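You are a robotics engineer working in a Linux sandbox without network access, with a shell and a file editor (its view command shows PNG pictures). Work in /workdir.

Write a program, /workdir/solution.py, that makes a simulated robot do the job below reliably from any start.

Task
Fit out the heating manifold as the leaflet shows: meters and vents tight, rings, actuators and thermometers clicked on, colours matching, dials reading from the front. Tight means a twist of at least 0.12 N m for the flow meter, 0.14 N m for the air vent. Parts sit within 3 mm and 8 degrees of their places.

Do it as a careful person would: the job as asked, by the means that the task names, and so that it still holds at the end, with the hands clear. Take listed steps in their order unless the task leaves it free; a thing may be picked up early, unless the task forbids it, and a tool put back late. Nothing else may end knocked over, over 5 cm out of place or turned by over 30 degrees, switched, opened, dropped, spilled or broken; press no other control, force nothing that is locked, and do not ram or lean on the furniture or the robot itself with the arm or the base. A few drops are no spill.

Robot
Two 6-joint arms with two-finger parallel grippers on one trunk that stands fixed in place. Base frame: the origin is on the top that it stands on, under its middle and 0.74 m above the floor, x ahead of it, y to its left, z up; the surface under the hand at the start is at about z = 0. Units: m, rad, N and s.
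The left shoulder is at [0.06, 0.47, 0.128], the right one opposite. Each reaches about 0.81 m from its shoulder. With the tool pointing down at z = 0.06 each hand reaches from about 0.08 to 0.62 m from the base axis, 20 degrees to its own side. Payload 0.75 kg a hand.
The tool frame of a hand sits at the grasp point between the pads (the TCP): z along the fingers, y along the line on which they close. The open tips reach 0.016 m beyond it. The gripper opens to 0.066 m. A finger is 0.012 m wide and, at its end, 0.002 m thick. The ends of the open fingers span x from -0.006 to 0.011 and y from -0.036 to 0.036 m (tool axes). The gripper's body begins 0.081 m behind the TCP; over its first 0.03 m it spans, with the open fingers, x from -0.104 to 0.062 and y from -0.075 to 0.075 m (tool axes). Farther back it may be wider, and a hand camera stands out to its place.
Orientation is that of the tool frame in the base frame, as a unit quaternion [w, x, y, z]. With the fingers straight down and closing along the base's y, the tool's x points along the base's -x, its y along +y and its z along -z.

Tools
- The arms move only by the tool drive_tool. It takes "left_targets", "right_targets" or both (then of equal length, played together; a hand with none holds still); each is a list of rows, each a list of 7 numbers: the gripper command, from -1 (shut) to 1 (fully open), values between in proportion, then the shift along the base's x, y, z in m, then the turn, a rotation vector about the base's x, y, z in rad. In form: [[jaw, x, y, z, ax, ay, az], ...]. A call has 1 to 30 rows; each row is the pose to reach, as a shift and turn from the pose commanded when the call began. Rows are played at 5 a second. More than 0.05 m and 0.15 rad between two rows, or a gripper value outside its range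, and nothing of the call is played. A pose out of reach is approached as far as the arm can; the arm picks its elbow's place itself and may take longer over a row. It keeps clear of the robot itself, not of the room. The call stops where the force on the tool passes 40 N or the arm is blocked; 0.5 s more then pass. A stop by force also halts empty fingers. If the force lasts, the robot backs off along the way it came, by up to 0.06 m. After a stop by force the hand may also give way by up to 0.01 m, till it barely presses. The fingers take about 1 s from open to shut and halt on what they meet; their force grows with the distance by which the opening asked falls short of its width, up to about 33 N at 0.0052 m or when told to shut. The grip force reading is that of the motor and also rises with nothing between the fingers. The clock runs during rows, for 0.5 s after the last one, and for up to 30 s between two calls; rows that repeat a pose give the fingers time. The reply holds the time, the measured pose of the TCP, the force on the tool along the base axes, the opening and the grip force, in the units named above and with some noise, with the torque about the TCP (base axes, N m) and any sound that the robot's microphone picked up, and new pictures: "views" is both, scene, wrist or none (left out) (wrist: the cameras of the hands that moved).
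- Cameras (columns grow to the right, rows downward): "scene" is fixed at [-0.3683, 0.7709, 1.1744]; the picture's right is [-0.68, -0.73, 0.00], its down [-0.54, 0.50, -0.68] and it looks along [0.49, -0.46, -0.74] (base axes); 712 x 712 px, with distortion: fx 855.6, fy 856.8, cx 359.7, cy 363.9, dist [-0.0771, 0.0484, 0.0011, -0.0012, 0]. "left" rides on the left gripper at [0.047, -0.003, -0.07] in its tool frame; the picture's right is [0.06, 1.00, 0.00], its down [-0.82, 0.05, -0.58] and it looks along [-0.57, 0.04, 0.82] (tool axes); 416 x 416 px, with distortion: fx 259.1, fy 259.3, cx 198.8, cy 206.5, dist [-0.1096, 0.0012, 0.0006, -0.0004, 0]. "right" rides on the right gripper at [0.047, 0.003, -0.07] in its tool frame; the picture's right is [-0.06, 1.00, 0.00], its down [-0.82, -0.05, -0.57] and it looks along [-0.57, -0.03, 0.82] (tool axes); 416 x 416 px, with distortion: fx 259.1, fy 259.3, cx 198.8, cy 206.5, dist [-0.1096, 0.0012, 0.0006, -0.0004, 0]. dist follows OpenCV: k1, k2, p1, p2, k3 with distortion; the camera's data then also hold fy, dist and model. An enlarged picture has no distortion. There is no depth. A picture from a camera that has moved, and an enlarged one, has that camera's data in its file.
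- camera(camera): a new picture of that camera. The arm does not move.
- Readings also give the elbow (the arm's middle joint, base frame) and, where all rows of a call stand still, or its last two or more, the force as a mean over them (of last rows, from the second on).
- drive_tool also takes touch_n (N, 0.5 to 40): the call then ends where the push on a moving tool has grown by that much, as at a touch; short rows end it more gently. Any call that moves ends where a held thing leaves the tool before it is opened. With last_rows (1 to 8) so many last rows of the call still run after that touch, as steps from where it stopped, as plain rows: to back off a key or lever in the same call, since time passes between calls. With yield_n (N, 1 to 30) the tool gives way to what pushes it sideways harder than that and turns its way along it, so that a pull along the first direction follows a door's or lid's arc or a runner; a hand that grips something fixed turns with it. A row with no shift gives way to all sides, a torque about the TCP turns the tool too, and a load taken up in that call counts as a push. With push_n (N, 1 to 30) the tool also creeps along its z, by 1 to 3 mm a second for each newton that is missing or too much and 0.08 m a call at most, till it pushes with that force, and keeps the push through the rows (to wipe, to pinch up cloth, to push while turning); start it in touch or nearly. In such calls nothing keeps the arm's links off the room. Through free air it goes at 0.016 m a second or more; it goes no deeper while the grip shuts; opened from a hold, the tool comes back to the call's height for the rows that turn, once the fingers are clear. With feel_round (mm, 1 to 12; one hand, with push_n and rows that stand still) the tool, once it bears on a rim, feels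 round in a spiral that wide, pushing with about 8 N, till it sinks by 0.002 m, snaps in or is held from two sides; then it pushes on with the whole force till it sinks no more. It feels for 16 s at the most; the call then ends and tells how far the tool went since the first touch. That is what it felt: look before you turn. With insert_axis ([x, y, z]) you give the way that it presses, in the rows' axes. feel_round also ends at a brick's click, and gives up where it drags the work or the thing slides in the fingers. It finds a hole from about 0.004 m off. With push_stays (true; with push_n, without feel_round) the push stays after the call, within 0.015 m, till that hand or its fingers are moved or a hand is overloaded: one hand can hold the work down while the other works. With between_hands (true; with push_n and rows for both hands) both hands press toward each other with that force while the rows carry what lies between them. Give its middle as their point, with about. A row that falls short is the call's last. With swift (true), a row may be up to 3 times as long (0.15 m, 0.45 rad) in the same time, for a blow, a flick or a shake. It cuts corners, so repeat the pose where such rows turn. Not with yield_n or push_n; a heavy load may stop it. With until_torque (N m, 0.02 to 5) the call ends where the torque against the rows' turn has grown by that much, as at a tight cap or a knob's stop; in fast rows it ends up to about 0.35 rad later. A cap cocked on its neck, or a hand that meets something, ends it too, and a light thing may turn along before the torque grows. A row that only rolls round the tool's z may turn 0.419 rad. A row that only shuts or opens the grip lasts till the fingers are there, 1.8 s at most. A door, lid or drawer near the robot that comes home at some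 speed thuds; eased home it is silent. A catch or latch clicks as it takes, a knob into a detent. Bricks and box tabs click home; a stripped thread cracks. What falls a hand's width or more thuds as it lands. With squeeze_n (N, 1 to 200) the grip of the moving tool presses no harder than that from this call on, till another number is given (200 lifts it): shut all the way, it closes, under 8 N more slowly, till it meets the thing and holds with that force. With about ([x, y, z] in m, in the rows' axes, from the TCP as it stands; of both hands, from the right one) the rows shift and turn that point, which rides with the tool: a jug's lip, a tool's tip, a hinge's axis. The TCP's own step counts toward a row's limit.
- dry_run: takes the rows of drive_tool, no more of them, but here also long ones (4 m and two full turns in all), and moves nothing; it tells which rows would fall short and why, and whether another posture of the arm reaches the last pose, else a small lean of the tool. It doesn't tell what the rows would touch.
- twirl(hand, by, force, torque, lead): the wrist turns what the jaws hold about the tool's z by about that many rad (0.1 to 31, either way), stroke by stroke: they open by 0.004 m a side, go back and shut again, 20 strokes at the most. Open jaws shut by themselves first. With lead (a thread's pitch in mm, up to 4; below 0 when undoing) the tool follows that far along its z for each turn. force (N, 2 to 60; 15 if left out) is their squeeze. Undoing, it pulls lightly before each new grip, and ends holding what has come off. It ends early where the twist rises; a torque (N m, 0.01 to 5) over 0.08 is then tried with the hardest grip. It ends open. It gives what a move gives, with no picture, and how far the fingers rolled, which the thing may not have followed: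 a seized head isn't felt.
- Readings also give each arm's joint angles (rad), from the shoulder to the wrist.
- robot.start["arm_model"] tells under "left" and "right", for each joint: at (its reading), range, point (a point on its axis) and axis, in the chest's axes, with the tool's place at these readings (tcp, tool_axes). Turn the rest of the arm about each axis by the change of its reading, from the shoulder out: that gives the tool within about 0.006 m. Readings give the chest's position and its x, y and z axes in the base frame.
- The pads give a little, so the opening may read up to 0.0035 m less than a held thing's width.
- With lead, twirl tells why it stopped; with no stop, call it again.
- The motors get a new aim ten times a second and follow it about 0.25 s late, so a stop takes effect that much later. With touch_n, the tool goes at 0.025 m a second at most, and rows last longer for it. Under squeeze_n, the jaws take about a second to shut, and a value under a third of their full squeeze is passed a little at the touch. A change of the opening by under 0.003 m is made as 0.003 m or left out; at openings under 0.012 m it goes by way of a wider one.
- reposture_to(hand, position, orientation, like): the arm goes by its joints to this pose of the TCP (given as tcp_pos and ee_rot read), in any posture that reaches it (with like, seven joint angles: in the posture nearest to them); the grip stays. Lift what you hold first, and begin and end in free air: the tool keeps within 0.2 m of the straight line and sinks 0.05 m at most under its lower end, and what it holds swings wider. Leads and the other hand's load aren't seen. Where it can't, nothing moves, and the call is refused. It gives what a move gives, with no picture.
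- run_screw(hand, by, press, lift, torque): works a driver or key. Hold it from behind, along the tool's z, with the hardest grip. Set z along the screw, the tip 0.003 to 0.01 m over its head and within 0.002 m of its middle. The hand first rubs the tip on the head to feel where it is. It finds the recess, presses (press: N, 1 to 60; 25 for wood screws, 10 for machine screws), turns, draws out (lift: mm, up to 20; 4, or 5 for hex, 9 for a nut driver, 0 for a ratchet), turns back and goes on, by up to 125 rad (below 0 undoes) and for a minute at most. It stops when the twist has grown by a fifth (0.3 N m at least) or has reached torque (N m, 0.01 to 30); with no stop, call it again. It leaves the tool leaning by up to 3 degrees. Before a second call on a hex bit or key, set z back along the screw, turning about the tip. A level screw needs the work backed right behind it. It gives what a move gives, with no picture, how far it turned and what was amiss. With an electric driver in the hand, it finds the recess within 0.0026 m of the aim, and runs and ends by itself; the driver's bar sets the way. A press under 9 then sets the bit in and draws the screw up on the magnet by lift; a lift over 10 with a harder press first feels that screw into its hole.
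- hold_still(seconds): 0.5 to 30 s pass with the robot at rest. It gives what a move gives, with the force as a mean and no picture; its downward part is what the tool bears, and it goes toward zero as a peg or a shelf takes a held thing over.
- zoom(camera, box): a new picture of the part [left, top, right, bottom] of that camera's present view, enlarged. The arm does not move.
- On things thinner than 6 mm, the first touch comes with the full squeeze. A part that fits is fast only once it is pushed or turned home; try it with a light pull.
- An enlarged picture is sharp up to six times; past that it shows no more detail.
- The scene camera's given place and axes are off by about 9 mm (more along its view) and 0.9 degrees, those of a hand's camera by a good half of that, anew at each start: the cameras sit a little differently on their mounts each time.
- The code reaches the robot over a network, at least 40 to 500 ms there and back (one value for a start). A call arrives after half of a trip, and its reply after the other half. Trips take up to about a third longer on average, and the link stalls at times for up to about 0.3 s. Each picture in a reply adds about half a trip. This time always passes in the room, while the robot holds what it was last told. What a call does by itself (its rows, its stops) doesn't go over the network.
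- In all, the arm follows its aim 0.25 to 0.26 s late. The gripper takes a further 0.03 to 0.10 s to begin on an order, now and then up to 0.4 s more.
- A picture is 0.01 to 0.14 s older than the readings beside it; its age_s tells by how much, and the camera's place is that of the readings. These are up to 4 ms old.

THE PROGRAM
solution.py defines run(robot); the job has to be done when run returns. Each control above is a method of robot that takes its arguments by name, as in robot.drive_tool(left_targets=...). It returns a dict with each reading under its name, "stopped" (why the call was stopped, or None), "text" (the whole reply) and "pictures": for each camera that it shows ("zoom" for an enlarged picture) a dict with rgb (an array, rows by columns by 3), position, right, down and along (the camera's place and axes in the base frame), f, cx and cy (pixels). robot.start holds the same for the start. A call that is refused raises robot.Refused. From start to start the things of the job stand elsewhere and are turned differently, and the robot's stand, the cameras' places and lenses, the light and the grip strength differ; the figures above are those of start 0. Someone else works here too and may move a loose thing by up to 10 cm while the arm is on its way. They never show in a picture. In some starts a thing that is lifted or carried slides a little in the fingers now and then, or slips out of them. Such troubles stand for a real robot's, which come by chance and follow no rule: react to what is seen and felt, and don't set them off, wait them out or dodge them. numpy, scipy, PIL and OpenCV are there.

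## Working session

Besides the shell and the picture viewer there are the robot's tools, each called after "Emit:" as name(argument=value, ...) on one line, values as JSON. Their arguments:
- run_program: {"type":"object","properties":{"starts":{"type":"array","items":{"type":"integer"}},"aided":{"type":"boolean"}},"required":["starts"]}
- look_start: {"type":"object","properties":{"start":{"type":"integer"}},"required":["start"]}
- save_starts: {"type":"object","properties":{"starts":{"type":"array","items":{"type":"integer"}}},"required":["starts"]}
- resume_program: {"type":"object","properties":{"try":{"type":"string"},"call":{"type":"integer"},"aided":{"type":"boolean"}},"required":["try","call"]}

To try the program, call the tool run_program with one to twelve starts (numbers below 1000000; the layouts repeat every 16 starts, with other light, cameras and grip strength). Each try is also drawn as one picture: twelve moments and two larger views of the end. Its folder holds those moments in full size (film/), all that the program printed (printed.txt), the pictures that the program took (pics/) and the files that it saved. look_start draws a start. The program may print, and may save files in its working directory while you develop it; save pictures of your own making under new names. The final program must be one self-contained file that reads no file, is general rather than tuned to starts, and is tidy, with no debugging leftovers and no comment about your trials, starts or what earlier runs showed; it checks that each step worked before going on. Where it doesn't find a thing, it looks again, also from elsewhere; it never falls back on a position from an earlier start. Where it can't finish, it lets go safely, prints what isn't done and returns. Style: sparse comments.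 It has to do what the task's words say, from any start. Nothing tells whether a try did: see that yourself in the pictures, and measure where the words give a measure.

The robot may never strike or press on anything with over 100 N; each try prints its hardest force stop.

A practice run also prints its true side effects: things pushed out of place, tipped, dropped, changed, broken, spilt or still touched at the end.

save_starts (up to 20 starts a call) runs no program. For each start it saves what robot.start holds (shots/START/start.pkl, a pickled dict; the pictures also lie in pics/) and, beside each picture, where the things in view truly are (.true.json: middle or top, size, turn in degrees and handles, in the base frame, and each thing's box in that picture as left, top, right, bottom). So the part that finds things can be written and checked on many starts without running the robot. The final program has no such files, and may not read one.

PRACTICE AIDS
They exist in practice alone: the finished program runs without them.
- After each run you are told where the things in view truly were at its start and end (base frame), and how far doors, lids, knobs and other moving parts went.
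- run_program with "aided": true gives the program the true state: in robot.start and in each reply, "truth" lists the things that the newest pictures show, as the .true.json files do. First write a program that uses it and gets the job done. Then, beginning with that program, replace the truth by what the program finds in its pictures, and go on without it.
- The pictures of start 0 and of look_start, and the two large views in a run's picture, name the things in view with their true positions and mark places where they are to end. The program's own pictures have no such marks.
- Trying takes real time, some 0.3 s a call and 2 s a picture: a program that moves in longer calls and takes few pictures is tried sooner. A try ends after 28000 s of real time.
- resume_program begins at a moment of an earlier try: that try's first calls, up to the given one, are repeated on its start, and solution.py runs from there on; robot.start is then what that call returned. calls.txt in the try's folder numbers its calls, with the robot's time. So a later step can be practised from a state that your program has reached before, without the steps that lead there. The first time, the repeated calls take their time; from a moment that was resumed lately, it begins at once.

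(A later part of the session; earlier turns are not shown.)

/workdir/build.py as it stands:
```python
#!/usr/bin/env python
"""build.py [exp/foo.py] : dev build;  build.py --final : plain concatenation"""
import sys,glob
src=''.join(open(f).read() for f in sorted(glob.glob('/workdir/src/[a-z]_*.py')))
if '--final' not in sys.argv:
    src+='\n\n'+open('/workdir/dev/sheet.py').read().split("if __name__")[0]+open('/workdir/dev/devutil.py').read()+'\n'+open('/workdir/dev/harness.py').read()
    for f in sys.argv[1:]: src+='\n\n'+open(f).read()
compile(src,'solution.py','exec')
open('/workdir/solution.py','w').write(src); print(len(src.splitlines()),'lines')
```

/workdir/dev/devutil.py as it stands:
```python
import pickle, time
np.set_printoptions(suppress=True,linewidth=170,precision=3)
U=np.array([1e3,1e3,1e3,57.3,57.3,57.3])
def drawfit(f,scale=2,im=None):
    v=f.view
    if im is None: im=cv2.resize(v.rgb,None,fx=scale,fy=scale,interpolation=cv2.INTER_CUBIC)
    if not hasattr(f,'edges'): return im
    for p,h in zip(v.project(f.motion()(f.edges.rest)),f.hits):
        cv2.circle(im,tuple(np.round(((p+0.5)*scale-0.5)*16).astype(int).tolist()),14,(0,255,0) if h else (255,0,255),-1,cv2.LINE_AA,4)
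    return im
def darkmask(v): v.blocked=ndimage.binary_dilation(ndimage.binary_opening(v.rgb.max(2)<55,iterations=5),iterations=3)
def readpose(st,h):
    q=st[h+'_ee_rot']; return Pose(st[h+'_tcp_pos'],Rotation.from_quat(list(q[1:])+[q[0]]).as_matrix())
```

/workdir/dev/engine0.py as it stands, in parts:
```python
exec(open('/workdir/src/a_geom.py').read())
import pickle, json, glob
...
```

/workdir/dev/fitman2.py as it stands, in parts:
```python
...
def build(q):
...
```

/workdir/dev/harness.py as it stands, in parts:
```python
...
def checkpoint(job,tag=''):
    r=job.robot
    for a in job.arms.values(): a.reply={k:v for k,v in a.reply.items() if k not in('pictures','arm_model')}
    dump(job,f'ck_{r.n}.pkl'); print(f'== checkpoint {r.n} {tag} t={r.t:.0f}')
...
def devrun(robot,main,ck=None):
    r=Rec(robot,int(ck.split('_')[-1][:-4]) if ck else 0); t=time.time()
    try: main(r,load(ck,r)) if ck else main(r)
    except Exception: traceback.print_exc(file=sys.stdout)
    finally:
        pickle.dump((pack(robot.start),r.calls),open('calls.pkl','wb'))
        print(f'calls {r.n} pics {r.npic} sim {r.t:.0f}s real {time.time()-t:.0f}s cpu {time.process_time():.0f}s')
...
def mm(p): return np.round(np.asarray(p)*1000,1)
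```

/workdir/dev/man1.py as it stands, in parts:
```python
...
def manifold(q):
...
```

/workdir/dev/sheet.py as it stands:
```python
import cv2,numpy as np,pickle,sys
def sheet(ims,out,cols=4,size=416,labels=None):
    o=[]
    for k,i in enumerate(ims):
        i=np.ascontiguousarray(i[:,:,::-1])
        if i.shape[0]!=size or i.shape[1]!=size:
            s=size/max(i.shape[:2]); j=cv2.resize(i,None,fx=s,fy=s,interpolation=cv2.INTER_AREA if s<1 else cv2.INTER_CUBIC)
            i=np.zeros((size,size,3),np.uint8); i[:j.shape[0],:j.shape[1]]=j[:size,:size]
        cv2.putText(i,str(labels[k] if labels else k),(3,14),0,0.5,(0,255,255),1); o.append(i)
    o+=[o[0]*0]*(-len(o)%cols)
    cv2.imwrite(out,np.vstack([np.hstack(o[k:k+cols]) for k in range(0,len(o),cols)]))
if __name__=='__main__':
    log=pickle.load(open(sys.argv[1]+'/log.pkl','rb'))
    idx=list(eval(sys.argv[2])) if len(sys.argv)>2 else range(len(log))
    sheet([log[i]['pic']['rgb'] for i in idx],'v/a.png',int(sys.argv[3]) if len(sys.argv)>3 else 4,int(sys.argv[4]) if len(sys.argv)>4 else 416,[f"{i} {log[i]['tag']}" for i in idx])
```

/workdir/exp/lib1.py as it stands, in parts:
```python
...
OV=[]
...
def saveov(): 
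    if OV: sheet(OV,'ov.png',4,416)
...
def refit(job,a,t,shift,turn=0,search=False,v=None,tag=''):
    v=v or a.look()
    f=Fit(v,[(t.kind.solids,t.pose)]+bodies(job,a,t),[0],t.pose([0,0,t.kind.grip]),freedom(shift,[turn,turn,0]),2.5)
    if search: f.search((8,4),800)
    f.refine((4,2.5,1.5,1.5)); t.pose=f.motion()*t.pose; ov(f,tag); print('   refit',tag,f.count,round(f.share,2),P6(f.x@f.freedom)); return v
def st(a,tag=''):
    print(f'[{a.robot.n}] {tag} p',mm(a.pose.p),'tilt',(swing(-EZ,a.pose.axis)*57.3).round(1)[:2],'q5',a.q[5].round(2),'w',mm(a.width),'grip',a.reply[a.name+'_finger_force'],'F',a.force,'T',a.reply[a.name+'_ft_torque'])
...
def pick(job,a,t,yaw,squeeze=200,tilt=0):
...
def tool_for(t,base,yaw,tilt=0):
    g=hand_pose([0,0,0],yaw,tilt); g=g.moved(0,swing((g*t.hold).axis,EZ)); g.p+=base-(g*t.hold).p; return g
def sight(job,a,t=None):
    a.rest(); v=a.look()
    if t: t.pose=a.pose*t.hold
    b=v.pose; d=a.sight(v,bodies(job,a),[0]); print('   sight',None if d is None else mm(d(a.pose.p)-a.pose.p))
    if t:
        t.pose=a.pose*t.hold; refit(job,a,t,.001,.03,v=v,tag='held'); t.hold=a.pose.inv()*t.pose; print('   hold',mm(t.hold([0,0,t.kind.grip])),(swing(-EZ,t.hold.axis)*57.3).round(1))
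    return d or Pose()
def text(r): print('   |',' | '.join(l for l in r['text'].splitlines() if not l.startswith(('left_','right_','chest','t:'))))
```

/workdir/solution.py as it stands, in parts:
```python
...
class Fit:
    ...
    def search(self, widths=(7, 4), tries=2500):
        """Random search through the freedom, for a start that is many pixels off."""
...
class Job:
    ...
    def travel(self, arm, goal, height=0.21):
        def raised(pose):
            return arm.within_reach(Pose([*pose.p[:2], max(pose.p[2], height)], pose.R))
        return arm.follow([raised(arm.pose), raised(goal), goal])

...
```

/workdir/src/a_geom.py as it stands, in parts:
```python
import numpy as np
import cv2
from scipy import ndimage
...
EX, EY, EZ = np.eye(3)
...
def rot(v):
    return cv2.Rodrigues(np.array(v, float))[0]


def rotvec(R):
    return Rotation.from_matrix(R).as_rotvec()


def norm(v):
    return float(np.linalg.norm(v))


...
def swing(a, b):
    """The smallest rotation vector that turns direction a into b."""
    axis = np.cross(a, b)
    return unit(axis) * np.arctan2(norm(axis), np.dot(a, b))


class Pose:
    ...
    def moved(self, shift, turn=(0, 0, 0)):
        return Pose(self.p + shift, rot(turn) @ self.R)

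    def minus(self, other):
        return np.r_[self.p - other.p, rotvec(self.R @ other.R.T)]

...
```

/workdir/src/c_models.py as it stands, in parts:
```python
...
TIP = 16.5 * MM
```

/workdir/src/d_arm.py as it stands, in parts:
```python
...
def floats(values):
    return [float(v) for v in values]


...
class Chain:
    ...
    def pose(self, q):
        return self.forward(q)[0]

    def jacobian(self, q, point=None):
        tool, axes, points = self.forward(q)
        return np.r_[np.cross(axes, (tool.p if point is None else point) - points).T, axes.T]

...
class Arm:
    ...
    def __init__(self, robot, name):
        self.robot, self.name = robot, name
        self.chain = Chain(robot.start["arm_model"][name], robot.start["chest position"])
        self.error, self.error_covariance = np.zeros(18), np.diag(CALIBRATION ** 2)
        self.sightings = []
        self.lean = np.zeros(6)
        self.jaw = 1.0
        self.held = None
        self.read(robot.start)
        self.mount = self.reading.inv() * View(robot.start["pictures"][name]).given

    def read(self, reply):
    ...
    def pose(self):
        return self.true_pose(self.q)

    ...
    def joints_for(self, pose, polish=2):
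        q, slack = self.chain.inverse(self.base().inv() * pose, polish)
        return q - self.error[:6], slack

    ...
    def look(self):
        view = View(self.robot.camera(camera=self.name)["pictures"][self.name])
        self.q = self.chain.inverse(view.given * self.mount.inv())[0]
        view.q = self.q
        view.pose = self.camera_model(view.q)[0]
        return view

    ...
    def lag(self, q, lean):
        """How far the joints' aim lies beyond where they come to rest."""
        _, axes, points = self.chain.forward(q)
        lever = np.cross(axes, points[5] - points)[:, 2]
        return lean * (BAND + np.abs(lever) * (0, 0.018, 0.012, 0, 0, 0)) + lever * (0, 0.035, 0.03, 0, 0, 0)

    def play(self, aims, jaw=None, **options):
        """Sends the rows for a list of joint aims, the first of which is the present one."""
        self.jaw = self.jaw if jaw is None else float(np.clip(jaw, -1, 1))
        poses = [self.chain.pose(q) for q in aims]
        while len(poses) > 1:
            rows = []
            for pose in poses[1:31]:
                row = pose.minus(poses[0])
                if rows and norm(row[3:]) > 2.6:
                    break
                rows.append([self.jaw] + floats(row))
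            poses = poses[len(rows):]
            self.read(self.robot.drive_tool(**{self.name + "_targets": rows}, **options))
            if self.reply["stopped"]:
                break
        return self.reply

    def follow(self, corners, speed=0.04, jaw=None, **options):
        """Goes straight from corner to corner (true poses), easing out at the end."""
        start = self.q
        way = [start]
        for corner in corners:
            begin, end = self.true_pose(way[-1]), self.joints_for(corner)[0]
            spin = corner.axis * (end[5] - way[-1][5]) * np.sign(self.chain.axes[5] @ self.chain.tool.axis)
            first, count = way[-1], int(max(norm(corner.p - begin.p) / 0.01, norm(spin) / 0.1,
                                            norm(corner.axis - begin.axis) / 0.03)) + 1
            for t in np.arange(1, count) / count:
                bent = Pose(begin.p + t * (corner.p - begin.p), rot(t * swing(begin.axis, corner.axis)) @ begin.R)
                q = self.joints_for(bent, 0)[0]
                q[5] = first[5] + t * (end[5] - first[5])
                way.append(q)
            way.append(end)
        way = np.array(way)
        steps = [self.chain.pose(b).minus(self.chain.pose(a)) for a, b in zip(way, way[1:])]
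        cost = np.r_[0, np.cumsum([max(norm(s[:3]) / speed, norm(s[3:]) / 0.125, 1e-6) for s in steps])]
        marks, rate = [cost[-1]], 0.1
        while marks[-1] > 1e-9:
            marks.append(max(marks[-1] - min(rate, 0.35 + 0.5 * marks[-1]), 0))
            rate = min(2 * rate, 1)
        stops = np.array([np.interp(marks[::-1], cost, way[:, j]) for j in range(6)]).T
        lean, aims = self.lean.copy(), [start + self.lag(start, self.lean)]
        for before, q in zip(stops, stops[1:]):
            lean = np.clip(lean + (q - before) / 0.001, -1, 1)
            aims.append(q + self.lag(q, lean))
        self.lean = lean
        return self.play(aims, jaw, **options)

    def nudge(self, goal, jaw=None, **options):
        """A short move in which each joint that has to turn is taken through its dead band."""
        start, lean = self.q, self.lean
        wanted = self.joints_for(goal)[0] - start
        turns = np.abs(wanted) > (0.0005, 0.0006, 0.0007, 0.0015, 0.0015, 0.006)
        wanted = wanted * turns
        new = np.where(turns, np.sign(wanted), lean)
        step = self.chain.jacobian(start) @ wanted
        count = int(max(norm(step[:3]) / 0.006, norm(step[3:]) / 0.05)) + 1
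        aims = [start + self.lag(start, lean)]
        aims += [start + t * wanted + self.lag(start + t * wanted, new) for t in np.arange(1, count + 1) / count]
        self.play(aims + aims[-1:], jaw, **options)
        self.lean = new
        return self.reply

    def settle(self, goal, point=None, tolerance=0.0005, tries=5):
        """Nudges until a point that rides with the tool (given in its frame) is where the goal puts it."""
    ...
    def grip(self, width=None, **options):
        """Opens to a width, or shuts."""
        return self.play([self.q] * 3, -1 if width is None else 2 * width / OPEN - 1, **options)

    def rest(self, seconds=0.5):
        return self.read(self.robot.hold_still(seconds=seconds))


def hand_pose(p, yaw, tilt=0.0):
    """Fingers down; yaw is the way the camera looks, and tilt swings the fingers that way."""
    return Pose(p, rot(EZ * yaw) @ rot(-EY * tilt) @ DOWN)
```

Emit:
resume_program(try="runs/009_start0", call=162)

```text
start 0: the program ran to its end; ended at 314 s after 10 calls; force stops 0; side effects: wr meter3 is still touched; picture: runs/010_start0/film.png
truly, at the start (base frame, m): lock collar middle [0.21, 0.491, 0.006], turned 7.0 degrees; lock collar middle [0.506, 0.5, 0.006], turned 38.0 degrees; lock collar middle [0.073, 0.188, 0.006], turned 140.0 degrees; lock collar middle [0.163, 0.338, 0.006], turned -123.0 degrees; flow meter middle [0.337, 0.561, 0.05], turned -77.0 degrees; valve adapter ring middle [0.129, -0.108, 0.006], turned -89.0 degrees; yellow actuator middle [0.168, -0.322, 0.021], turned -29.0 degrees; flow meter middle [0.349, 0.509, 0.05], turned -77.0 degrees; valve adapter ring middle [0.177, -0.246, 0.006], turned -111.0 degrees; green actuator middle [0.405, -0.174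, 0.026], turned -85.0 degrees; flow meter middle [0.36, 0.457, 0.05], turned -77.0 degrees; valve adapter ring middle [0.328, -0.179, 0.006], turned -124.0 degrees; orange actuator middle [0.446, -0.318, 0.026], turned -118.0 degrees; flow meter middle [0.372, 0.406, 0.05], turned -77.0 degrees; valve adapter ring middle [0.25, -0.255, 0.006], turned -63.0 degrees; purple actuator middle [0.47, -0.181, 0.026], turned -75.0 degrees
truly, at the end (base frame, m): lock collar middle [0.21, 0.491, 0.006], turned 7.0 degrees; lock collar middle [0.506, 0.5, 0.006], turned 38.0 degrees; lock collar middle [0.073, 0.188, 0.006], turned 140.0 degrees; lock collar middle [0.163, 0.338, 0.006], turned -123.0 degrees; flow meter middle [0.337, 0.561, 0.05], turned -77.0 degrees; valve adapter ring middle [0.129, -0.108, 0.006], turned -89.0 degrees; yellow actuator middle [0.168, -0.322, 0.021], turned -29.0 degrees; flow meter middle [0.348, 0.509, 0.05], turned -77.0 degrees; valve adapter ring middle [0.177, -0.246, 0.006], turned -111.0 degrees; green actuator middle [0.405, -0.174, 0.026], turned -85.0 degrees; flow meter middle [0.36, 0.457, 0.05], turned -77.0 degrees; valve adapter ring middle [0.328, -0.179, 0.006], turned -124.0 degrees; orange actuator middle [0.446, -0.318, 0.026], turned -118.0 degrees; flow meter middle [0.355, 0.147, 0.097], turned 78.0 degrees; valve adapter ring middle [0.25, -0.255, 0.006], turned -63.0 degrees; purple actuator middle [0.47, -0.181, 0.026], turned -75.0 degrees
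[163] near p [375.  129.6 100. ] tilt [0.9 1.4] q5 0.13 w 23.5 grip 32.8 F [-1.4 -0.1  1.6] T [-0.08, 0.01, -0.09]
   base-site [0.3 0.2 1.5] t 245.0
   | left joints allow a turn about the tool's z of: [3.142, -2.793]
   [164] stopped: stopped in row 5 (left hand): it sank and bears again, or is held from two sides; the commanded pose is now the measured one
[164] feel p [375.5 129.9  95.8] tilt [1.2 1.8] q5 0.13 w 23.5 grip 33.1 F [ 1.8 -2.5  3.8] T [-0.06, 0.07, -0.02]
   base-site [ 0.6  0.7 -2.8] t 251.9
   | left joints allow a turn about the tool's z of: [3.142, -2.793] | the left tool went since the first touch: [-0.0001, 0.0003, -0.0027] | stopped in row 5 (left hand): it sank and bears again, or is held from two sides; the commanded pose is now the measured one
[165] rest p [375.4 129.9  95.8] tilt [1.2 1.8] q5 0.13 w 23.5 grip 33.0 F [ 1.9 -2.5  2.5] T [0.01, 0.19, 0.0]
   base-site [ 0.5  0.7 -2.8] t 253.3
   | 
== checkpoint 166 in socket t=253
   [167] stopped: the arm has no room for the strokes
[167] twirl p [375.6 129.1  94.4] tilt [1.6 0.9] q5 -3.06 w 24.0 grip 12.8 F [ 2.1 -0.7 -0.1] T [-0.12, 0.13, -0.08]
   base-site [ 0.3  0.5 -4.1] t 284.8
   | fingers rolled: 2.845 | strokes: 5 | stopped: the arm has no room for the strokes
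   [170] stopped: the arm has no room for the strokes
[170] twirl p [374.9 129.8  94.6] tilt [2.1 0.5] q5 -3.05 w 23.8 grip 13.4 F [-0.1  2.6  1. ] T [-0.29, 0.05, 0.09]
   base-site [-0.3  1.4 -3.9] t 311.6
   | fingers rolled: 0.052 | strokes: 3 | stopped: the arm has no room for the strokes
calls 172 pics 3 sim 313s real 63s cpu 1s
```

```bash
cd /workdir && cat >> exp/lib1.py <<'EOF'
def roll(a,to,rate=0.4,sink=0.0,**kw):
    n=int(abs(to-a.q[5])/rate)+1; q0=a.q+a.lag(a.q,a.lean); ax=a.chain.pose(q0).axis; by=a.q[5]-to
    rows=[[a.jaw]+floats(ax*sink*k/n)+floats(ax*by*k/n) for k in range(1,n+1)]
    for i in range(0,n,30):
        base=np.array(rows[i-1]) if i else np.zeros(7); base[0]=0
        a.read(a.robot.drive_tool(**{a.name+'_targets':[floats(np.array(x)-base) for x in rows[i:i+30]]},**kw))
        if a.reply['stopped']: break
    return a.reply
EOF
cat > exp/e6.py <<'EOF'
def main(r,job):
    a=job.arms['left']; t=job.things[0]; site=job.manifold([.0425,.0825,.070]); yaw=-0.7
    def rel(tag): st(a,tag); print('   tcp-site',mm(a.pose.p-site),'t',r.t)
    try:
        t.pose=Pose(site-EZ*.003)
        for k in range(6):
            q=a.q[5]; roll(a,-2.7,until_torque=0.1,squeeze_n=15); rel(f'stroke {q-a.q[5]:.2f}'); stop=a.reply['stopped']
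            if stop: text(a.reply)
            a.grip(0.035); rel('open'); roll(a,2.7); rel('back'); a.rest(); refit(job,a,t,[.001,.001,.002],tag='x'); print('   meter-site',mm(t.pose.p-site))
            g=Pose(site+EZ*(t.pose.p[2]-site[2]+.014+TIP),a.pose.R); g=g.moved(0,swing(g.axis,-EZ)); a.settle(g,tolerance=.0007); 
            a.grip(squeeze_n=15); rel('shut')
            if stop: break
        checkpoint(job,'seated')
    finally: saveov()
def run(robot): devrun(robot,main,'/workdir/runs/010_start0/ck_166.pkl')
EOF
python build.py exp/lib1.py exp/e6.py
```

```text
1006 lines
```

Emit:
resume_program(try="runs/010_start0", call=166)

```text
start 0: the program ran to its end; ended at 332 s after 42 calls; force stops 0; side effects: wr meter3 is still touched; picture: runs/011_start0/film.png
truly, at the start (base frame, m): lock collar middle [0.21, 0.491, 0.006], turned 7.0 degrees; lock collar middle [0.506, 0.5, 0.006], turned 38.0 degrees; lock collar middle [0.073, 0.188, 0.006], turned 140.0 degrees; lock collar middle [0.163, 0.338, 0.006], turned -123.0 degrees; flow meter middle [0.337, 0.561, 0.05], turned -77.0 degrees; valve adapter ring middle [0.129, -0.108, 0.006], turned -89.0 degrees; yellow actuator middle [0.168, -0.322, 0.021], turned -29.0 degrees; flow meter middle [0.349, 0.509, 0.05], turned -77.0 degrees; valve adapter ring middle [0.177, -0.246, 0.006], turned -111.0 degrees; green actuator middle [0.405, -0.174, 0.026], turned -85.0 degrees; flow meter middle [0.36, 0.457, 0.05], turned -77.0 degrees; valve adapter ring middle [0.328, -0.179, 0.006], turned -124.0 degrees; orange actuator middle [0.446, -0.318, 0.026], turned -118.0 degrees; flow meter middle [0.372, 0.406, 0.05], turned -77.0 degrees; valve adapter ring middle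 [0.25, -0.255, 0.006], turned -63.0 degrees; purple actuator middle [0.47, -0.181, 0.026], turned -75.0 degrees
truly, at the end (base frame, m): lock collar middle [0.21, 0.491, 0.006], turned 7.0 degrees; lock collar middle [0.506, 0.5, 0.006], turned 38.0 degrees; lock collar middle [0.073, 0.188, 0.006], turned 140.0 degrees; lock collar middle [0.163, 0.338, 0.006], turned -123.0 degrees; flow meter middle [0.337, 0.561, 0.05], turned -77.0 degrees; valve adapter ring middle [0.129, -0.108, 0.006], turned -89.0 degrees; yellow actuator middle [0.168, -0.322, 0.021], turned -29.0 degrees; flow meter middle [0.348, 0.509, 0.05], turned -77.0 degrees; valve adapter ring middle [0.177, -0.246, 0.006], turned -111.0 degrees; green actuator middle [0.405, -0.174, 0.026], turned -85.0 degrees; flow meter middle [0.36, 0.457, 0.05], turned -77.0 degrees; valve adapter ring middle [0.328, -0.179, 0.006], turned -124.0 degrees; orange actuator middle [0.446, -0.318, 0.026], turned -118.0 degrees; flow meter middle [0.355, 0.147, 0.092], turned -113.0 degrees; valve adapter ring middle [0.25, -0.255, 0.006], turned -63.0 degrees; purple actuator middle [0.47, -0.181, 0.026], turned -75.0 degrees
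 0.2 24.6] t 289.1
[185] stroke 5.36 p [375.3 129.9  93.3] tilt [ 0.3 -0.3] q5 -2.67 w 24.0 grip 12.8 F [ 4.4 -4.9  1. ] T [-0.01, -0.05, 0.12]
   tcp-site [ 0.8  0.2 23.3] t 295.1
[186] open p [373.8 130.5  93.4] tilt [0.3 0.1] q5 -2.69 w 35.0 grip 0.1 F [ 2.  -3.3 -1.9] T [-0.08, -0.09, 0.06]
   tcp-site [-0.6  0.8 23.4] t 296.6
[187] back p [372.8 128.   96. ] tilt [0.1 0.2] q5 2.68 w 35.0 grip 0.1 F [ 3.3 -3.8 -0.3] T [-0.05, -0.07, -0.11]
   tcp-site [-1.6 -1.7 26. ] t 300.2
   refit x 117 0.58 [-0.2  0.5 -1.8  0.   0.   0. ]
   meter-site [-0.2  0.6 -7.7]
[193] shut p [374.8 130.3  92.1] tilt [ 0.1 -0.3] q5 2.68 w 23.8 grip 12.9 F [ 3.2 -2.5  0.6] T [0.05, -0.04, 0.14]
   tcp-site [ 0.4  0.6 22.1] t 307.8
[194] stroke 5.36 p [374.3 130.4  91.1] tilt [ 0.1 -0.5] q5 -2.68 w 24.0 grip 12.8 F [ 6.  -6.3 -0.6] T [-0.1, -0.1, 0.34]
   tcp-site [-0.2  0.7 21.1] t 311.5
[195] open p [372.7 131.2  91.2] tilt [ 0.3 -0. ] q5 -2.7 w 34.8 grip 0.0 F [ 2.1 -2.5 -2.8] T [-0.05, -0.15, 0.07]
   tcp-site [-1.8  1.5 21.2] t 313.0
[196] back p [372.3 127.9  94.2] tilt [-0.2  0. ] q5 2.68 w 34.8 grip 0.1 F [ 5.6 -6.2  0.2] T [0.05, 0.08, -0.07]
   tcp-site [-2.1 -1.8 24.2] t 316.6
   refit x 121 0.61 [ 0.1 -0.3 -1.2  0.   0.   0. ]
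   meter-site [-0.   0.3 -8.9]
[202] shut p [375.1 129.6  91.2] tilt [-0.1 -0.2] q5 2.68 w 24.0 grip 12.7 F [ 7.1 -6.9  0.1] T [0.13, 0.18, -0.07]
   tcp-site [ 0.6 -0.1 21.2] t 324.3
   [203] stopped: stopped in row 2 (left hand): the torque grew by the amount asked; the commanded pose is now the measured one
[203] stroke 0.11 p [375.  130.   91.2] tilt [ 0.  -0.2] q5 2.58 w 24.0 grip 13.1 F [-0.5  1.2  1.4] T [0.07, 0.14, -0.26]
   tcp-site [ 0.6  0.3 21.2] t 325.5
   | left joints allow a turn about the tool's z of: [5.585, -0.349] | stopped in row 2 (left hand): the torque grew by the amount asked; the commanded pose is now the measured one
[204] open p [375.4 129.7  91.2] tilt [ 0.1 -0.4] q5 2.59 w 34.8 grip 0.1 F [ 2.5 -1.9  0. ] T [0.01, 0.14, -0.09]
   tcp-site [ 1.   0.  21.2] t 327.0
[205] back p [375.5 129.3  91.1] tilt [-0.2 -0.5] q5 2.7 w 34.8 grip 0.1 F [ 3.2 -3.2  0.6] T [0.1, 0.03, -0.12]
   tcp-site [ 1.1 -0.4 21.1] t 328.1
   refit x 126 0.61 [-0.1  0.5 -0.5  0.   0.   0. ]
   meter-site [-0.1  0.8 -9.4]
[208] shut p [375.  130.1  91.1] tilt [-0.  -0.3] q5 2.7 w 24.0 grip 12.4 F [-1.2  0.9  1.8] T [0.03, 0.1, -0.04]
   tcp-site [ 0.6  0.4 21.1] t 331.9
== checkpoint 208 seated t=332
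calls 208 pics 5 sim 332s real 68s cpu 1s
```

```bash
cd /workdir && head -32 runs/011_start0/printed.txt | grep -v tcp-site; cp runs/011_start0/ov.png v/a.png
```

```text
[167] stroke 2.83 p [375.2 129.9  95.4] tilt [2.  3.3] q5 -2.7 w 23.8 grip 16.5 F [-3.3  2.7 -2.9] T [-0.05, -0.14, 0.14]
[168] open p [374.6 130.8  95.8] tilt [2.3 3.4] q5 -2.7 w 34.8 grip 0.0 F [-3.   2.8 -1.1] T [-0.1, -0.03, 0.13]
[169] back p [375.9 128.   92.3] tilt [2.3 4.3] q5 2.67 w 34.8 grip 0.2 F [ 5.  -7.  -0.7] T [-0.09, 0.04, -0.06]
   refit x 115 0.52 [ 0.1  0.2 -1.2  0.   0.   0. ]
   meter-site [ 0.1  0.2 -4.2]
[176] shut p [375.  129.6  96.1] tilt [-0.3 -0.1] q5 2.69 w 23.8 grip 11.9 F [ 6.2 -6.7 -0.2] T [0.07, 0.26, 0.03]
[177] stroke 5.38 p [375.3 130.4  94.6] tilt [-0.3 -0. ] q5 -2.69 w 23.8 grip 12.6 F [ 4.1 -5.4 -3.7] T [0.09, -0.03, 0.1]
[178] open p [374.1 131.8  94.5] tilt [0.1 0.1] q5 -2.69 w 34.8 grip 0.0 F [ 2.1 -2.2 -2.6] T [-0.12, -0.01, 0.13]
[179] back p [373.7 130.4  97.1] tilt [-0.1  0.5] q5 2.67 w 34.8 grip 0.1 F [ 2.4 -1.9 -0.8] T [0.05, 0.06, -0.09]
   refit x 140 0.72 [-0.1 -0.  -1.6  0.   0.   0. ]
   meter-site [ 0.   0.1 -5.9]
[184] shut p [375.2 129.8  94.6] tilt [ 0.1 -0.1] q5 2.68 w 24.0 grip 12.6 F [ 3.7 -3.6  0.2] T [0.13, -0.01, -0.01]
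[185] stroke 5.36 p [375.3 129.9  93.3] tilt [ 0.3 -0.3] q5 -2.67 w 24.0 grip 12.8 F [ 4.4 -4.9  1. ] T [-0.01, -0.05, 0.12]
[186] open p [373.8 130.5  93.4] tilt [0.3 0.1] q5 -2.69 w 35.0 grip 0.1 F [ 2.  -3.3 -1.9] T [-0.08, -0.09, 0.06]
[187] back p [372.8 128.   96. ] tilt [0.1 0.2] q5 2.68 w 35.0 grip 0.1 F [ 3.3 -3.8 -0.3] T [-0.05, -0.07, -0.11]
   refit x 117 0.58 [-0.2  0.5 -1.8  0.   0.   0. ]
   meter-site [-0.2  0.6 -7.7]
[193] shut p [374.8 130.3  92.1] tilt [ 0.1 -0.3] q5 2.68 w 23.8 grip 12.9 F [ 3.2 -2.5  0.6] T [0.05, -0.04, 0.14]
[194] stroke 5.36 p [374.3 130.4  91.1] tilt [ 0.1 -0.5] q5 -2.68 w 24.0 grip 12.8 F [ 6.  -6.3 -0.6] T [-0.1, -0.1, 0.34]
```

View /workdir/v/a.png

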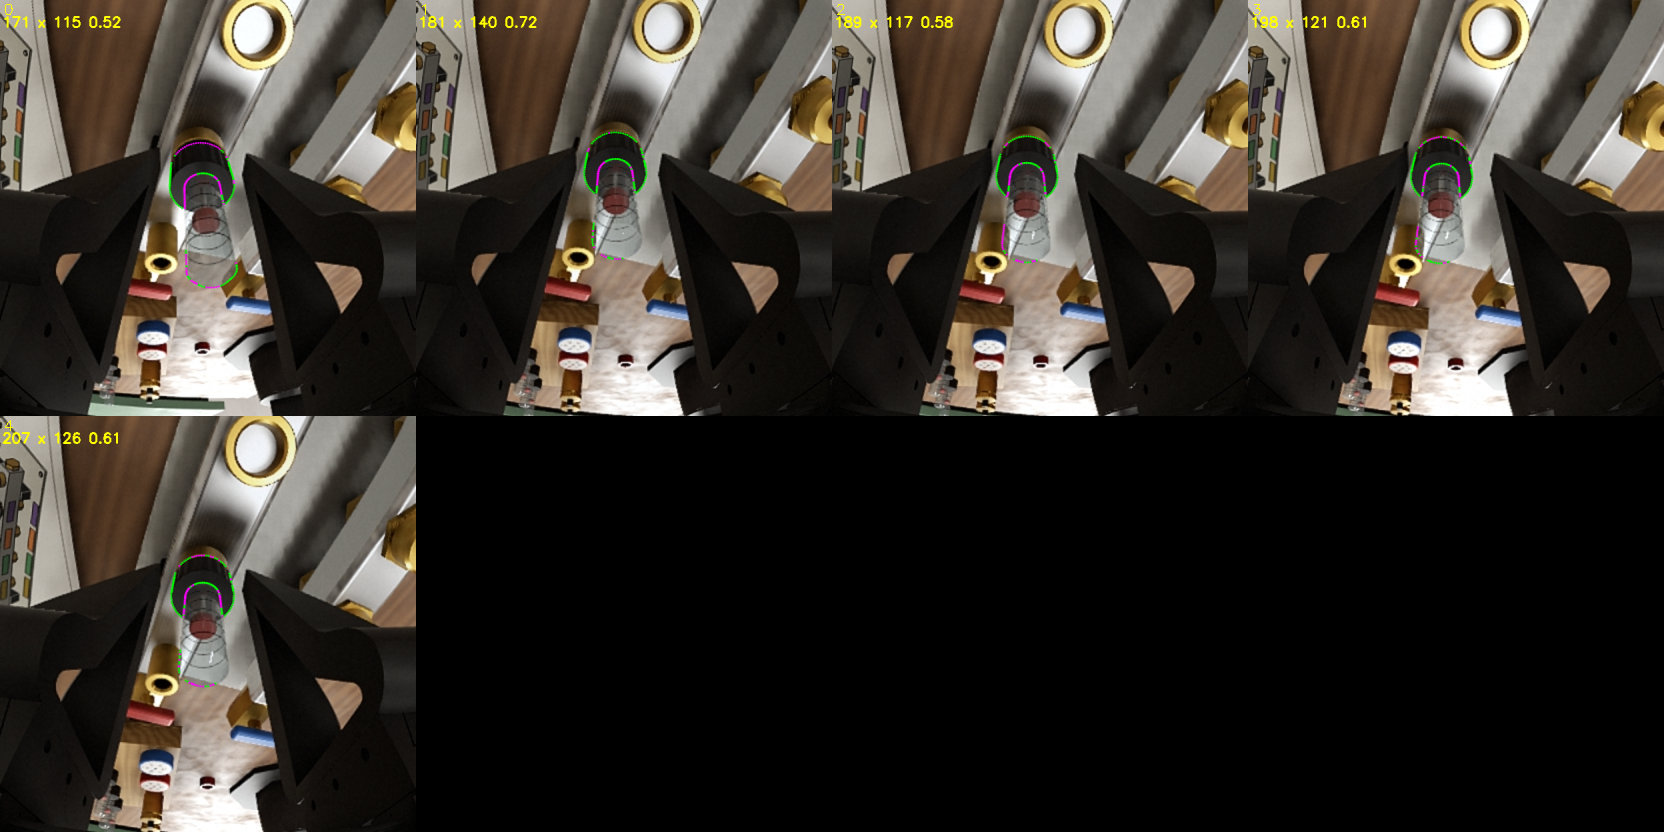

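```bash
cd /workdir && cat > exp/e7.py <<'EOF'
def main(r,job):
    a=job.arms['left']
    def series(step,n,sq):
        out=[];q0=a.q[5]
        a.grip(squeeze_n=sq)
        for k in range(n):
            ax=a.chain.pose(a.q+a.lag(a.q,a.lean)).axis
            a.read(r.drive_tool(left_targets=[[-1,0,0,0]+floats(ax*step)]))
            out.append((round(q0-a.q[5],3),round(float(np.dot(a.reply['left_ft_torque'],ax)),2)))
            if a.reply['stopped']: print(a.reply['stopped'])
        print(sq,a.reply['left_finger_force'],' '.join(f'{x}:{y}' for x,y in out))
    series(0.03,14,10); series(0.05,6,15); series(0.05,6,22); series(-0.03,16,200); series(0.05,26,200); text(a.reply); series(0.4,3,200); series(-0.03,12,200)
def run(robot): devrun(robot,main,'/workdir/runs/011_start0/ck_208.pkl')
EOF
python build.py exp/lib1.py exp/e7.py
```

```text
1004 lines
```

Emit:
resume_program(try="runs/011_start0", call=208)

```text
start 0: the program ran to its end; ended at 432 s after 90 calls; force stops 0; side effects: wr meter3 is still touched; picture: runs/012_start0/film.png
truly, at the start (base frame, m): lock collar middle [0.21, 0.491, 0.006], turned 7.0 degrees; lock collar middle [0.506, 0.5, 0.006], turned 38.0 degrees; lock collar middle [0.073, 0.188, 0.006], turned 140.0 degrees; lock collar middle [0.163, 0.338, 0.006], turned -123.0 degrees; flow meter middle [0.337, 0.561, 0.05], turned -77.0 degrees; valve adapter ring middle [0.129, -0.108, 0.006], turned -89.0 degrees; yellow actuator middle [0.168, -0.322, 0.021], turned -29.0 degrees; flow meter middle [0.349, 0.509, 0.05], turned -77.0 degrees; valve adapter ring middle [0.177, -0.246, 0.006], turned -111.0 degrees; green actuator middle [0.405, -0.174, 0.026], turned -85.0 degrees; flow meter middle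 [0.36, 0.457, 0.05], turned -77.0 degrees; valve adapter ring middle [0.328, -0.179, 0.006], turned -124.0 degrees; orange actuator middle [0.446, -0.318, 0.026], turned -118.0 degrees; flow meter middle [0.372, 0.406, 0.05], turned -77.0 degrees; valve adapter ring middle [0.25, -0.255, 0.006], turned -63.0 degrees; purple actuator middle [0.47, -0.181, 0.026], turned -75.0 degrees
truly, at the end (base frame, m): lock collar middle [0.21, 0.491, 0.006], turned 7.0 degrees; lock collar middle [0.506, 0.5, 0.006], turned 38.0 degrees; lock collar middle [0.073, 0.188, 0.006], turned 140.0 degrees; lock collar middle [0.163, 0.338, 0.006], turned -123.0 degrees; flow meter middle [0.337, 0.561, 0.05], turned -77.0 degrees; valve adapter ring middle [0.129, -0.108, 0.006], turned -89.0 degrees; yellow actuator middle [0.168, -0.322, 0.021], turned -29.0 degrees; flow meter middle [0.348, 0.509, 0.05], turned -77.0 degrees; valve adapter ring middle [0.177, -0.246, 0.006], turned -111.0 degrees; green actuator middle [0.405, -0.174, 0.026], turned -85.0 degrees; flow meter middle [0.36, 0.457, 0.05], turned -77.0 degrees; valve adapter ring middle [0.328, -0.179, 0.006], turned -124.0 degrees; orange actuator middle [0.446, -0.318, 0.026], turned -118.0 degrees; flow meter middle [0.355, 0.147, 0.092], turned -110.0 degrees; valve adapter ring middle [0.25, -0.255, 0.006], turned -63.0 degrees; purple actuator middle [0.47, -0.181, 0.026], turned -75.0 degrees
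10 10.3 0.02:-0.23 0.049:-0.18 0.075:-0.26 0.107:-0.23 0.141:-0.28 0.166:-0.27 0.199:-0.3 0.221:-0.27 0.254:-0.25 0.286:-0.28 0.321:-0.26 0.346:-0.26 0.373:-0.3 0.405:-0.24
15 15.6 0.049:-0.26 0.095:-0.27 0.152:-0.3 0.201:-0.31 0.248:-0.37 0.294:-0.42
22 19.6 0.043:-0.51 0.088:-0.46 0.147:-0.42 0.195:-0.45 0.249:-0.35 0.294:-0.41
200 32.6 0.002:0.28 -0.025:0.28 -0.056:0.3 -0.088:0.27 -0.12:0.26 -0.151:0.28 -0.178:0.23 -0.204:0.24 -0.236:0.23 -0.268:0.21 -0.294:0.29 -0.328:0.21 -0.353:0.2 -0.387:0.16 -0.41:0.23 -0.444:0.14
200 27.2 0.027:-0.16 0.078:-0.16 0.131:-0.19 0.176:-0.26 0.226:-0.23 0.275:-0.26 0.329:-0.31 0.364:-0.37 0.416:-0.39 0.463:-0.49 0.518:-0.55 0.562:-0.58 0.615:-0.6 0.667:-0.35 0.712:-0.6 0.76:-0.52 0.816:-0.52 0.869:-0.34 0.908:-0.75 0.968:-0.43 1.017:-0.54 1.065:-0.48 1.11:-0.62 1.168:-0.45 1.228:-0.38 1.274:-0.49
   | left joints allow a turn about the tool's z of: [3.84, -2.094]
   [283] stopped: stopped in row 1 (left hand): the held thing left the tool; the commanded pose is now the measured one
stopped in row 1 (left hand): the held thing left the tool; the commanded pose is now the measured one
200 32.7 0.415:0.01 0.783:-0.42 1.188:-0.44
200 33.1 0.008:0.12 -0.009:0.32 -0.051:0.28 -0.076:0.41 -0.112:0.37 -0.143:0.32 -0.165:0.38 -0.206:0.31 -0.237:0.33 -0.264:0.27 -0.294:0.27 -0.331:0.28
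calls 298 pics 0 sim 431s real 106s cpu 1s
```

```bash
cd /workdir
python - <<'EOF'
s=open('/workdir/src/d_arm.py').read()
a=s.index('    def play(self'); b=s.index('    def follow(self')
s=s[:a]+'''    def send(self, rows, **options):
        rows = [[self.jaw] + floats(row) for row in rows]
        stopped = self.read(self.robot.drive_tool(**{self.name + "_targets": rows}, **options))["stopped"] or ""
        last = re.search(r"in row (\\d+)", stopped)
        if "measured one" in stopped:
            self.aim = self.reading.R
            sag = self.lag(self.q, 0)
            self.lean = np.clip(-sag / (self.lag(self.q, 1) - sag), -1, 1)
        else:
            self.aim = rot(rows[min(int(last[1]), len(rows)) - 1 if last else -1][4:]) @ self.aim
        return stopped

    def play(self, aims, jaw=None, **options):
        """Sends the rows for a list of joint aims, the first of which is the present one."""
        self.jaw = self.jaw if jaw is None else float(np.clip(jaw, -1, 1))
        miss = rotvec(self.aim @ self.chain.pose(aims[0]).R.T)
        offset = np.r_[0, 0, 0, np.linalg.lstsq(self.chain.jacobian(aims[0])[3:, 3:], miss, rcond=0.05)[0]]
        poses, stopped = [self.chain.pose(q + offset) for q in aims], ""
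        while len(poses) > 1 and not stopped:
            rows = []
            for pose in poses[1:31]:
                row = pose.minus(poses[0])
                if rows and norm(row[3:]) > 2.6:
                    break
                rows.append(row)
            poses = poses[len(rows):]
            stopped = self.send(rows, **options)
        return stopped

    def roll(self, to, **options):
        """Turns the last joint alone."""
        by = self.q[5] - to
        count = int(abs(by) / 0.41) + 1
        self.lean[5] = -np.sign(by)
        return self.send([np.r_[0, 0, 0, self.aim[:, 2] * by * (k + 1) / count] for k in range(count)], **options)

    def start(self, pose):
        """Goes to a pose given outright, so that the way in which the tool is told to point is known."""
        q = self.joints_for(pose)[0]
        aim = self.chain.pose(q + self.lag(q, 0))
        x, y, z, w = Rotation.from_matrix(aim.R).as_quat()
        self.read(self.robot.reposture_to(hand=self.name, position=floats(aim.p), orientation=floats([w, x, y, z]),
                                          like=floats(np.insert(q, 2, 0))))
        self.aim, self.lean = aim.R, np.zeros(6)

'''+s[b:]
s=s.replace('''        self.read(robot.start)
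''','''        self.read(robot.start)
        self.aim = self.reading.R
''')
s=s.replace('''        self.play(aims + aims[-1:], jaw, **options)
        self.lean = new
        return self.reply
''','''        self.lean = new
        return self.play(aims + aims[-1:], jaw, **options)
''')
open('/workdir/src/d_arm.py','w').write(s)
s=open('/workdir/src/a_geom.py').read()
s=s.replace("import numpy as np\n","import re\n\nimport numpy as np\n",1)
open('/workdir/src/a_geom.py','w').write(s)
EOF
cat > exp/e8.py <<'EOF'
def main(r,job):
    for b in job.arms.values(): b.aim=b.reading.R
    a=job.arms['left']; m=job.things[0]; m.pose=job.manifold*Pose([.0425,.0825,.060])
    try:
        a.grip(0.04); a.follow([a.pose.moved(EZ*.07)]); a.start(hand_pose([.3,.25,.2],0)); text(a.reply); st(a,'start')
        a.roll(2.7); st(a,'roll'); a.roll(-2.7); st(a,'roll'); a.roll(0); st(a,'roll')
        t=job.things[11]; pick(job,a,t,-0.9)
        site=m.pose([0,0,.064]); yaw=-0.7
        def rel(tag): st(a,tag); print('   base-site',mm((a.pose*t.hold).p-site),'t',r.t); text(a.reply)
        job.travel(a,tool_for(t,site+EZ*.012,yaw),0.17); d=sight(job,a,t); site=d(site)
        g=tool_for(t,site+EZ*.003,yaw); a.follow([g],0.01); a.settle(g,t.hold.p,.001); rel('above')
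        site=site-EZ*.040
        a.follow([tool_for(t,site+EZ*.006,yaw)],0.005,touch_n=6); rel('down'); OV.append(a.look().rgb)
        checkpoint(job,'collar on tube')
        for f in (5,10,20):
            a.send([np.zeros(6)]*6,push_n=f); rel(f'push {f}'); 
        OV.append(a.look().rgb); a.grip(0.04); rel('open'); a.follow([a.pose.moved(EZ*.02)]); a.rest(); t.pose=Pose(site); refit(job,a,t,.002); print(mm(t.pose.p-site))
        a.follow([a.pose.moved(EZ*.06)]); checkpoint(job,'collar done')
    finally: saveov()
def run(robot): devrun(robot,main,'/workdir/runs/011_start0/ck_208.pkl')
EOF
python build.py exp/lib1.py exp/e8.py
```

```text
1041 lines
```

Emit:
resume_program(try="runs/011_start0", call=208)

```text
start 0: the program ran to its end; ended at 386 s after 32 calls; force stops 0; side effects: none; picture: runs/013_start0/film.png
truly, at the start (base frame, m): lock collar middle [0.21, 0.491, 0.006], turned 7.0 degrees; lock collar middle [0.506, 0.5, 0.006], turned 38.0 degrees; lock collar middle [0.073, 0.188, 0.006], turned 140.0 degrees; lock collar middle [0.163, 0.338, 0.006], turned -123.0 degrees; flow meter middle [0.337, 0.561, 0.05], turned -77.0 degrees; valve adapter ring middle [0.129, -0.108, 0.006], turned -89.0 degrees; yellow actuator middle [0.168, -0.322, 0.021], turned -29.0 degrees; flow meter middle [0.349, 0.509, 0.05], turned -77.0 degrees; valve adapter ring middle [0.177, -0.246, 0.006], turned -111.0 degrees; green actuator middle [0.405, -0.174, 0.026], turned -85.0 degrees; flow meter middle [0.36, 0.457, 0.05], turned -77.0 degrees; valve adapter ring middle [0.328, -0.179, 0.006], turned -124.0 degrees; orange actuator middle [0.446, -0.318, 0.026], turned -118.0 degrees; flow meter middle [0.372, 0.406,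 0.05], turned -77.0 degrees; valve adapter ring middle [0.25, -0.255, 0.006], turned -63.0 degrees; purple actuator middle [0.47, -0.181, 0.026], turned -75.0 degrees
truly, at the end (base frame, m): lock collar middle [0.21, 0.491, 0.006], turned 7.0 degrees; lock collar middle [0.506, 0.5, 0.006], turned 38.0 degrees; lock collar middle [0.073, 0.188, 0.006], turned 140.0 degrees; lock collar middle [0.355, 0.147, 0.09], turned -113.0 degrees; flow meter middle [0.337, 0.561, 0.05], turned -77.0 degrees; valve adapter ring middle [0.129, -0.108, 0.006], turned -89.0 degrees; yellow actuator middle [0.168, -0.322, 0.021], turned -29.0 degrees; flow meter middle [0.348, 0.509, 0.05], turned -77.0 degrees; valve adapter ring middle [0.177, -0.246, 0.006], turned -111.0 degrees; green actuator middle [0.405, -0.174, 0.026], turned -85.0 degrees; flow meter middle [0.36, 0.457, 0.05], turned -77.0 degrees; valve adapter ring middle [0.328, -0.179, 0.006], turned -124.0 degrees; orange actuator middle [0.446, -0.318, 0.026], turned -118.0 degrees; flow meter middle [0.355, 0.147, 0.092], turned -113.0 degrees; valve adapter ring middle [0.25, -0.255, 0.006], turned -63.0 degrees; purple actuator middle [0.47, -0.181, 0.026], turned -75.0 degrees
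.07, -0.13]
[213] roll p [300.5 248.3 199.9] tilt [-0.   0.1] q5 -2.68 w 40.0 grip 0.0 F [ 2.6 -4.   0.4] T [0.02, -0.03, 0.1]
[214] roll p [300.4 249.2 200. ] tilt [0.2 0. ] q5 -0.02 w 40.0 grip 0.1 F [ 1.2 -2.6  0.7] T [-0.04, -0.16, -0.09]
   refit hover 135 0.93 [-9.6 -2.8  0.3  0.   0.   0. ]
[218] pre p [185.  322.   35.8] tilt [-0.2 -0.1] q5 0.03 w 40.0 grip 0.0 F [2.4 0.2 3.4] T [0.06, 0.05, -0.05]
   refit pre 141 0.89 [ 0.1 -0.1 -0.1  0.   0.   0. ]
   miss [ 0.3  0.2  0.4 -0.2 -0.1 -0.3]
   miss [ 0.3  0.2  0.4 -0.2 -0.1 -0.3]
[222] shut p [184.5 322.3  19.1] tilt [ 0.2 -0. ] q5 0.04 w 23.2 grip 33.3 F [1.2 1.8 4.2] T [0.04, 0.02, -0.05]
[223] lifted p [184.5 322.5  54.3] tilt [ 0.2 -0.3] q5 0.05 w 23.2 grip 33.1 F [ 0.5  0.7 -5.6] T [-0.11, -0.09, -0.04]
   refit held 154 0.93 [ 0.7 -0.5 -0.3 -2.6 -3.   0. ]
   hold [-1.1  0.1 16.6] [-0.8 -4.1  0. ]
   sight [ 0.1  0.1 -0.1]
   refit held 158 0.95 [-0.1  0.1  0.1 -0.3 -0.1  0. ]
   hold [-0.9  0.1 16.5] [-0.6 -4.4  0. ]
[229] above p [375.4 129.9 146.6] tilt [2.4 3.7] q5 0.13 w 23.2 grip 33.2 F [0.2 0.2 3.4] T [-0.04, 0.1, -0.08]
   base-site [0.6 0.3 3.2] t 368.4
   | left joints allow a turn about the tool's z of: [3.142, -2.793]
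[230] down p [375.4 129.6 110.6] tilt [2.3 3.4] q5 0.12 w 23.2 grip 32.7 F [0.9 0.1 3.4] T [0.03, 0.1, 0.0]
   base-site [ 0.7 -0.   7.2] t 371.4
   | left joints allow a turn about the tool's z of: [3.142, -2.793]
== checkpoint 231 collar on tube t=371
[232] push 5 p [375.  129.6 104.2] tilt [2.  3.2] q5 0.12 w 23.2 grip 33.0 F [ 2.3 -1.3  9.6] T [0.1, 0.06, 0.04]
   base-site [ 0.3 -0.2  0.8] t 374.1
   | left joints allow a turn about the tool's z of: [3.142, -2.793]
[233] push 10 p [375.  129.6 104. ] tilt [2.  3.1] q5 0.12 w 23.2 grip 33.2 F [ 1.5  0.3 12.5] T [0.11, 0.07, 0.03]
   base-site [ 0.4 -0.2  0.6] t 376.2
   | left joints allow a turn about the tool's z of: [3.142, -2.793]
[234] push 20 p [375.2 129.3 102.9] tilt [1.6 2.6] q5 0.12 w 23.2 grip 32.6 F [-1.3  1.8 23.2] T [0.4, 0.38, 0.04]
   base-site [ 0.7 -0.6 -0.5] t 378.2
   | left joints allow a turn about the tool's z of: [3.142, -2.793]
[236] open p [373.5 128.6  87.1] tilt [2.  3.5] q5 0.12 w 40.3 grip 0.0 F [ 0.4 -0.7  2.3] T [0.12, 0.05, 0.08]
   base-site [ -1.3  -1.2 -16.3] t 380.4
   | left joints allow a turn about the tool's z of: [3.142, -2.793]
   refit  66 0.65 [-0.4 -0.   0.1  0.   0.   0. ]
[-0.4 -0.   0.1]
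== checkpoint 240 collar done t=386
calls 240 pics 7 sim 386s real 49s cpu 1s
```

```bash
cd /workdir && head -16 runs/013_start0/printed.txt; cp runs/013_start0/ov.png v/a.png
```

```text
   | 
[211] start p [301.1 247.2 200.3] tilt [-0.1  0. ] q5 0.77 w 40.0 grip 0.2 F [ 4.  -6.9  2. ] T [-0.08, -0.03, 0.12]
[212] roll p [300.6 248.1 200.1] tilt [ 0.1 -0.1] q5 2.68 w 40.0 grip 0.0 F [ 3.  -3.6  1.7] T [0.02, 0.07, -0.13]
[213] roll p [300.5 248.3 199.9] tilt [-0.   0.1] q5 -2.68 w 40.0 grip 0.0 F [ 2.6 -4.   0.4] T [0.02, -0.03, 0.1]
[214] roll p [300.4 249.2 200. ] tilt [0.2 0. ] q5 -0.02 w 40.0 grip 0.1 F [ 1.2 -2.6  0.7] T [-0.04, -0.16, -0.09]
   refit hover 135 0.93 [-9.6 -2.8  0.3  0.   0.   0. ]
[218] pre p [185.  322.   35.8] tilt [-0.2 -0.1] q5 0.03 w 40.0 grip 0.0 F [2.4 0.2 3.4] T [0.06, 0.05, -0.05]
   refit pre 141 0.89 [ 0.1 -0.1 -0.1  0.   0.   0. ]
   miss [ 0.3  0.2  0.4 -0.2 -0.1 -0.3]
   miss [ 0.3  0.2  0.4 -0.2 -0.1 -0.3]
[222] shut p [184.5 322.3  19.1] tilt [ 0.2 -0. ] q5 0.04 w 23.2 grip 33.3 F [1.2 1.8 4.2] T [0.04, 0.02, -0.05]
[223] lifted p [184.5 322.5  54.3] tilt [ 0.2 -0.3] q5 0.05 w 23.2 grip 33.1 F [ 0.5  0.7 -5.6] T [-0.11, -0.09, -0.04]
   refit held 154 0.93 [ 0.7 -0.5 -0.3 -2.6 -3.   0. ]
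   hold [-1.1  0.1 16.6] [-0.8 -4.1  0. ]
   sight [ 0.1  0.1 -0.1]
   refit held 158 0.95 [-0.1  0.1  0.1 -0.3 -0.1  0. ]
```

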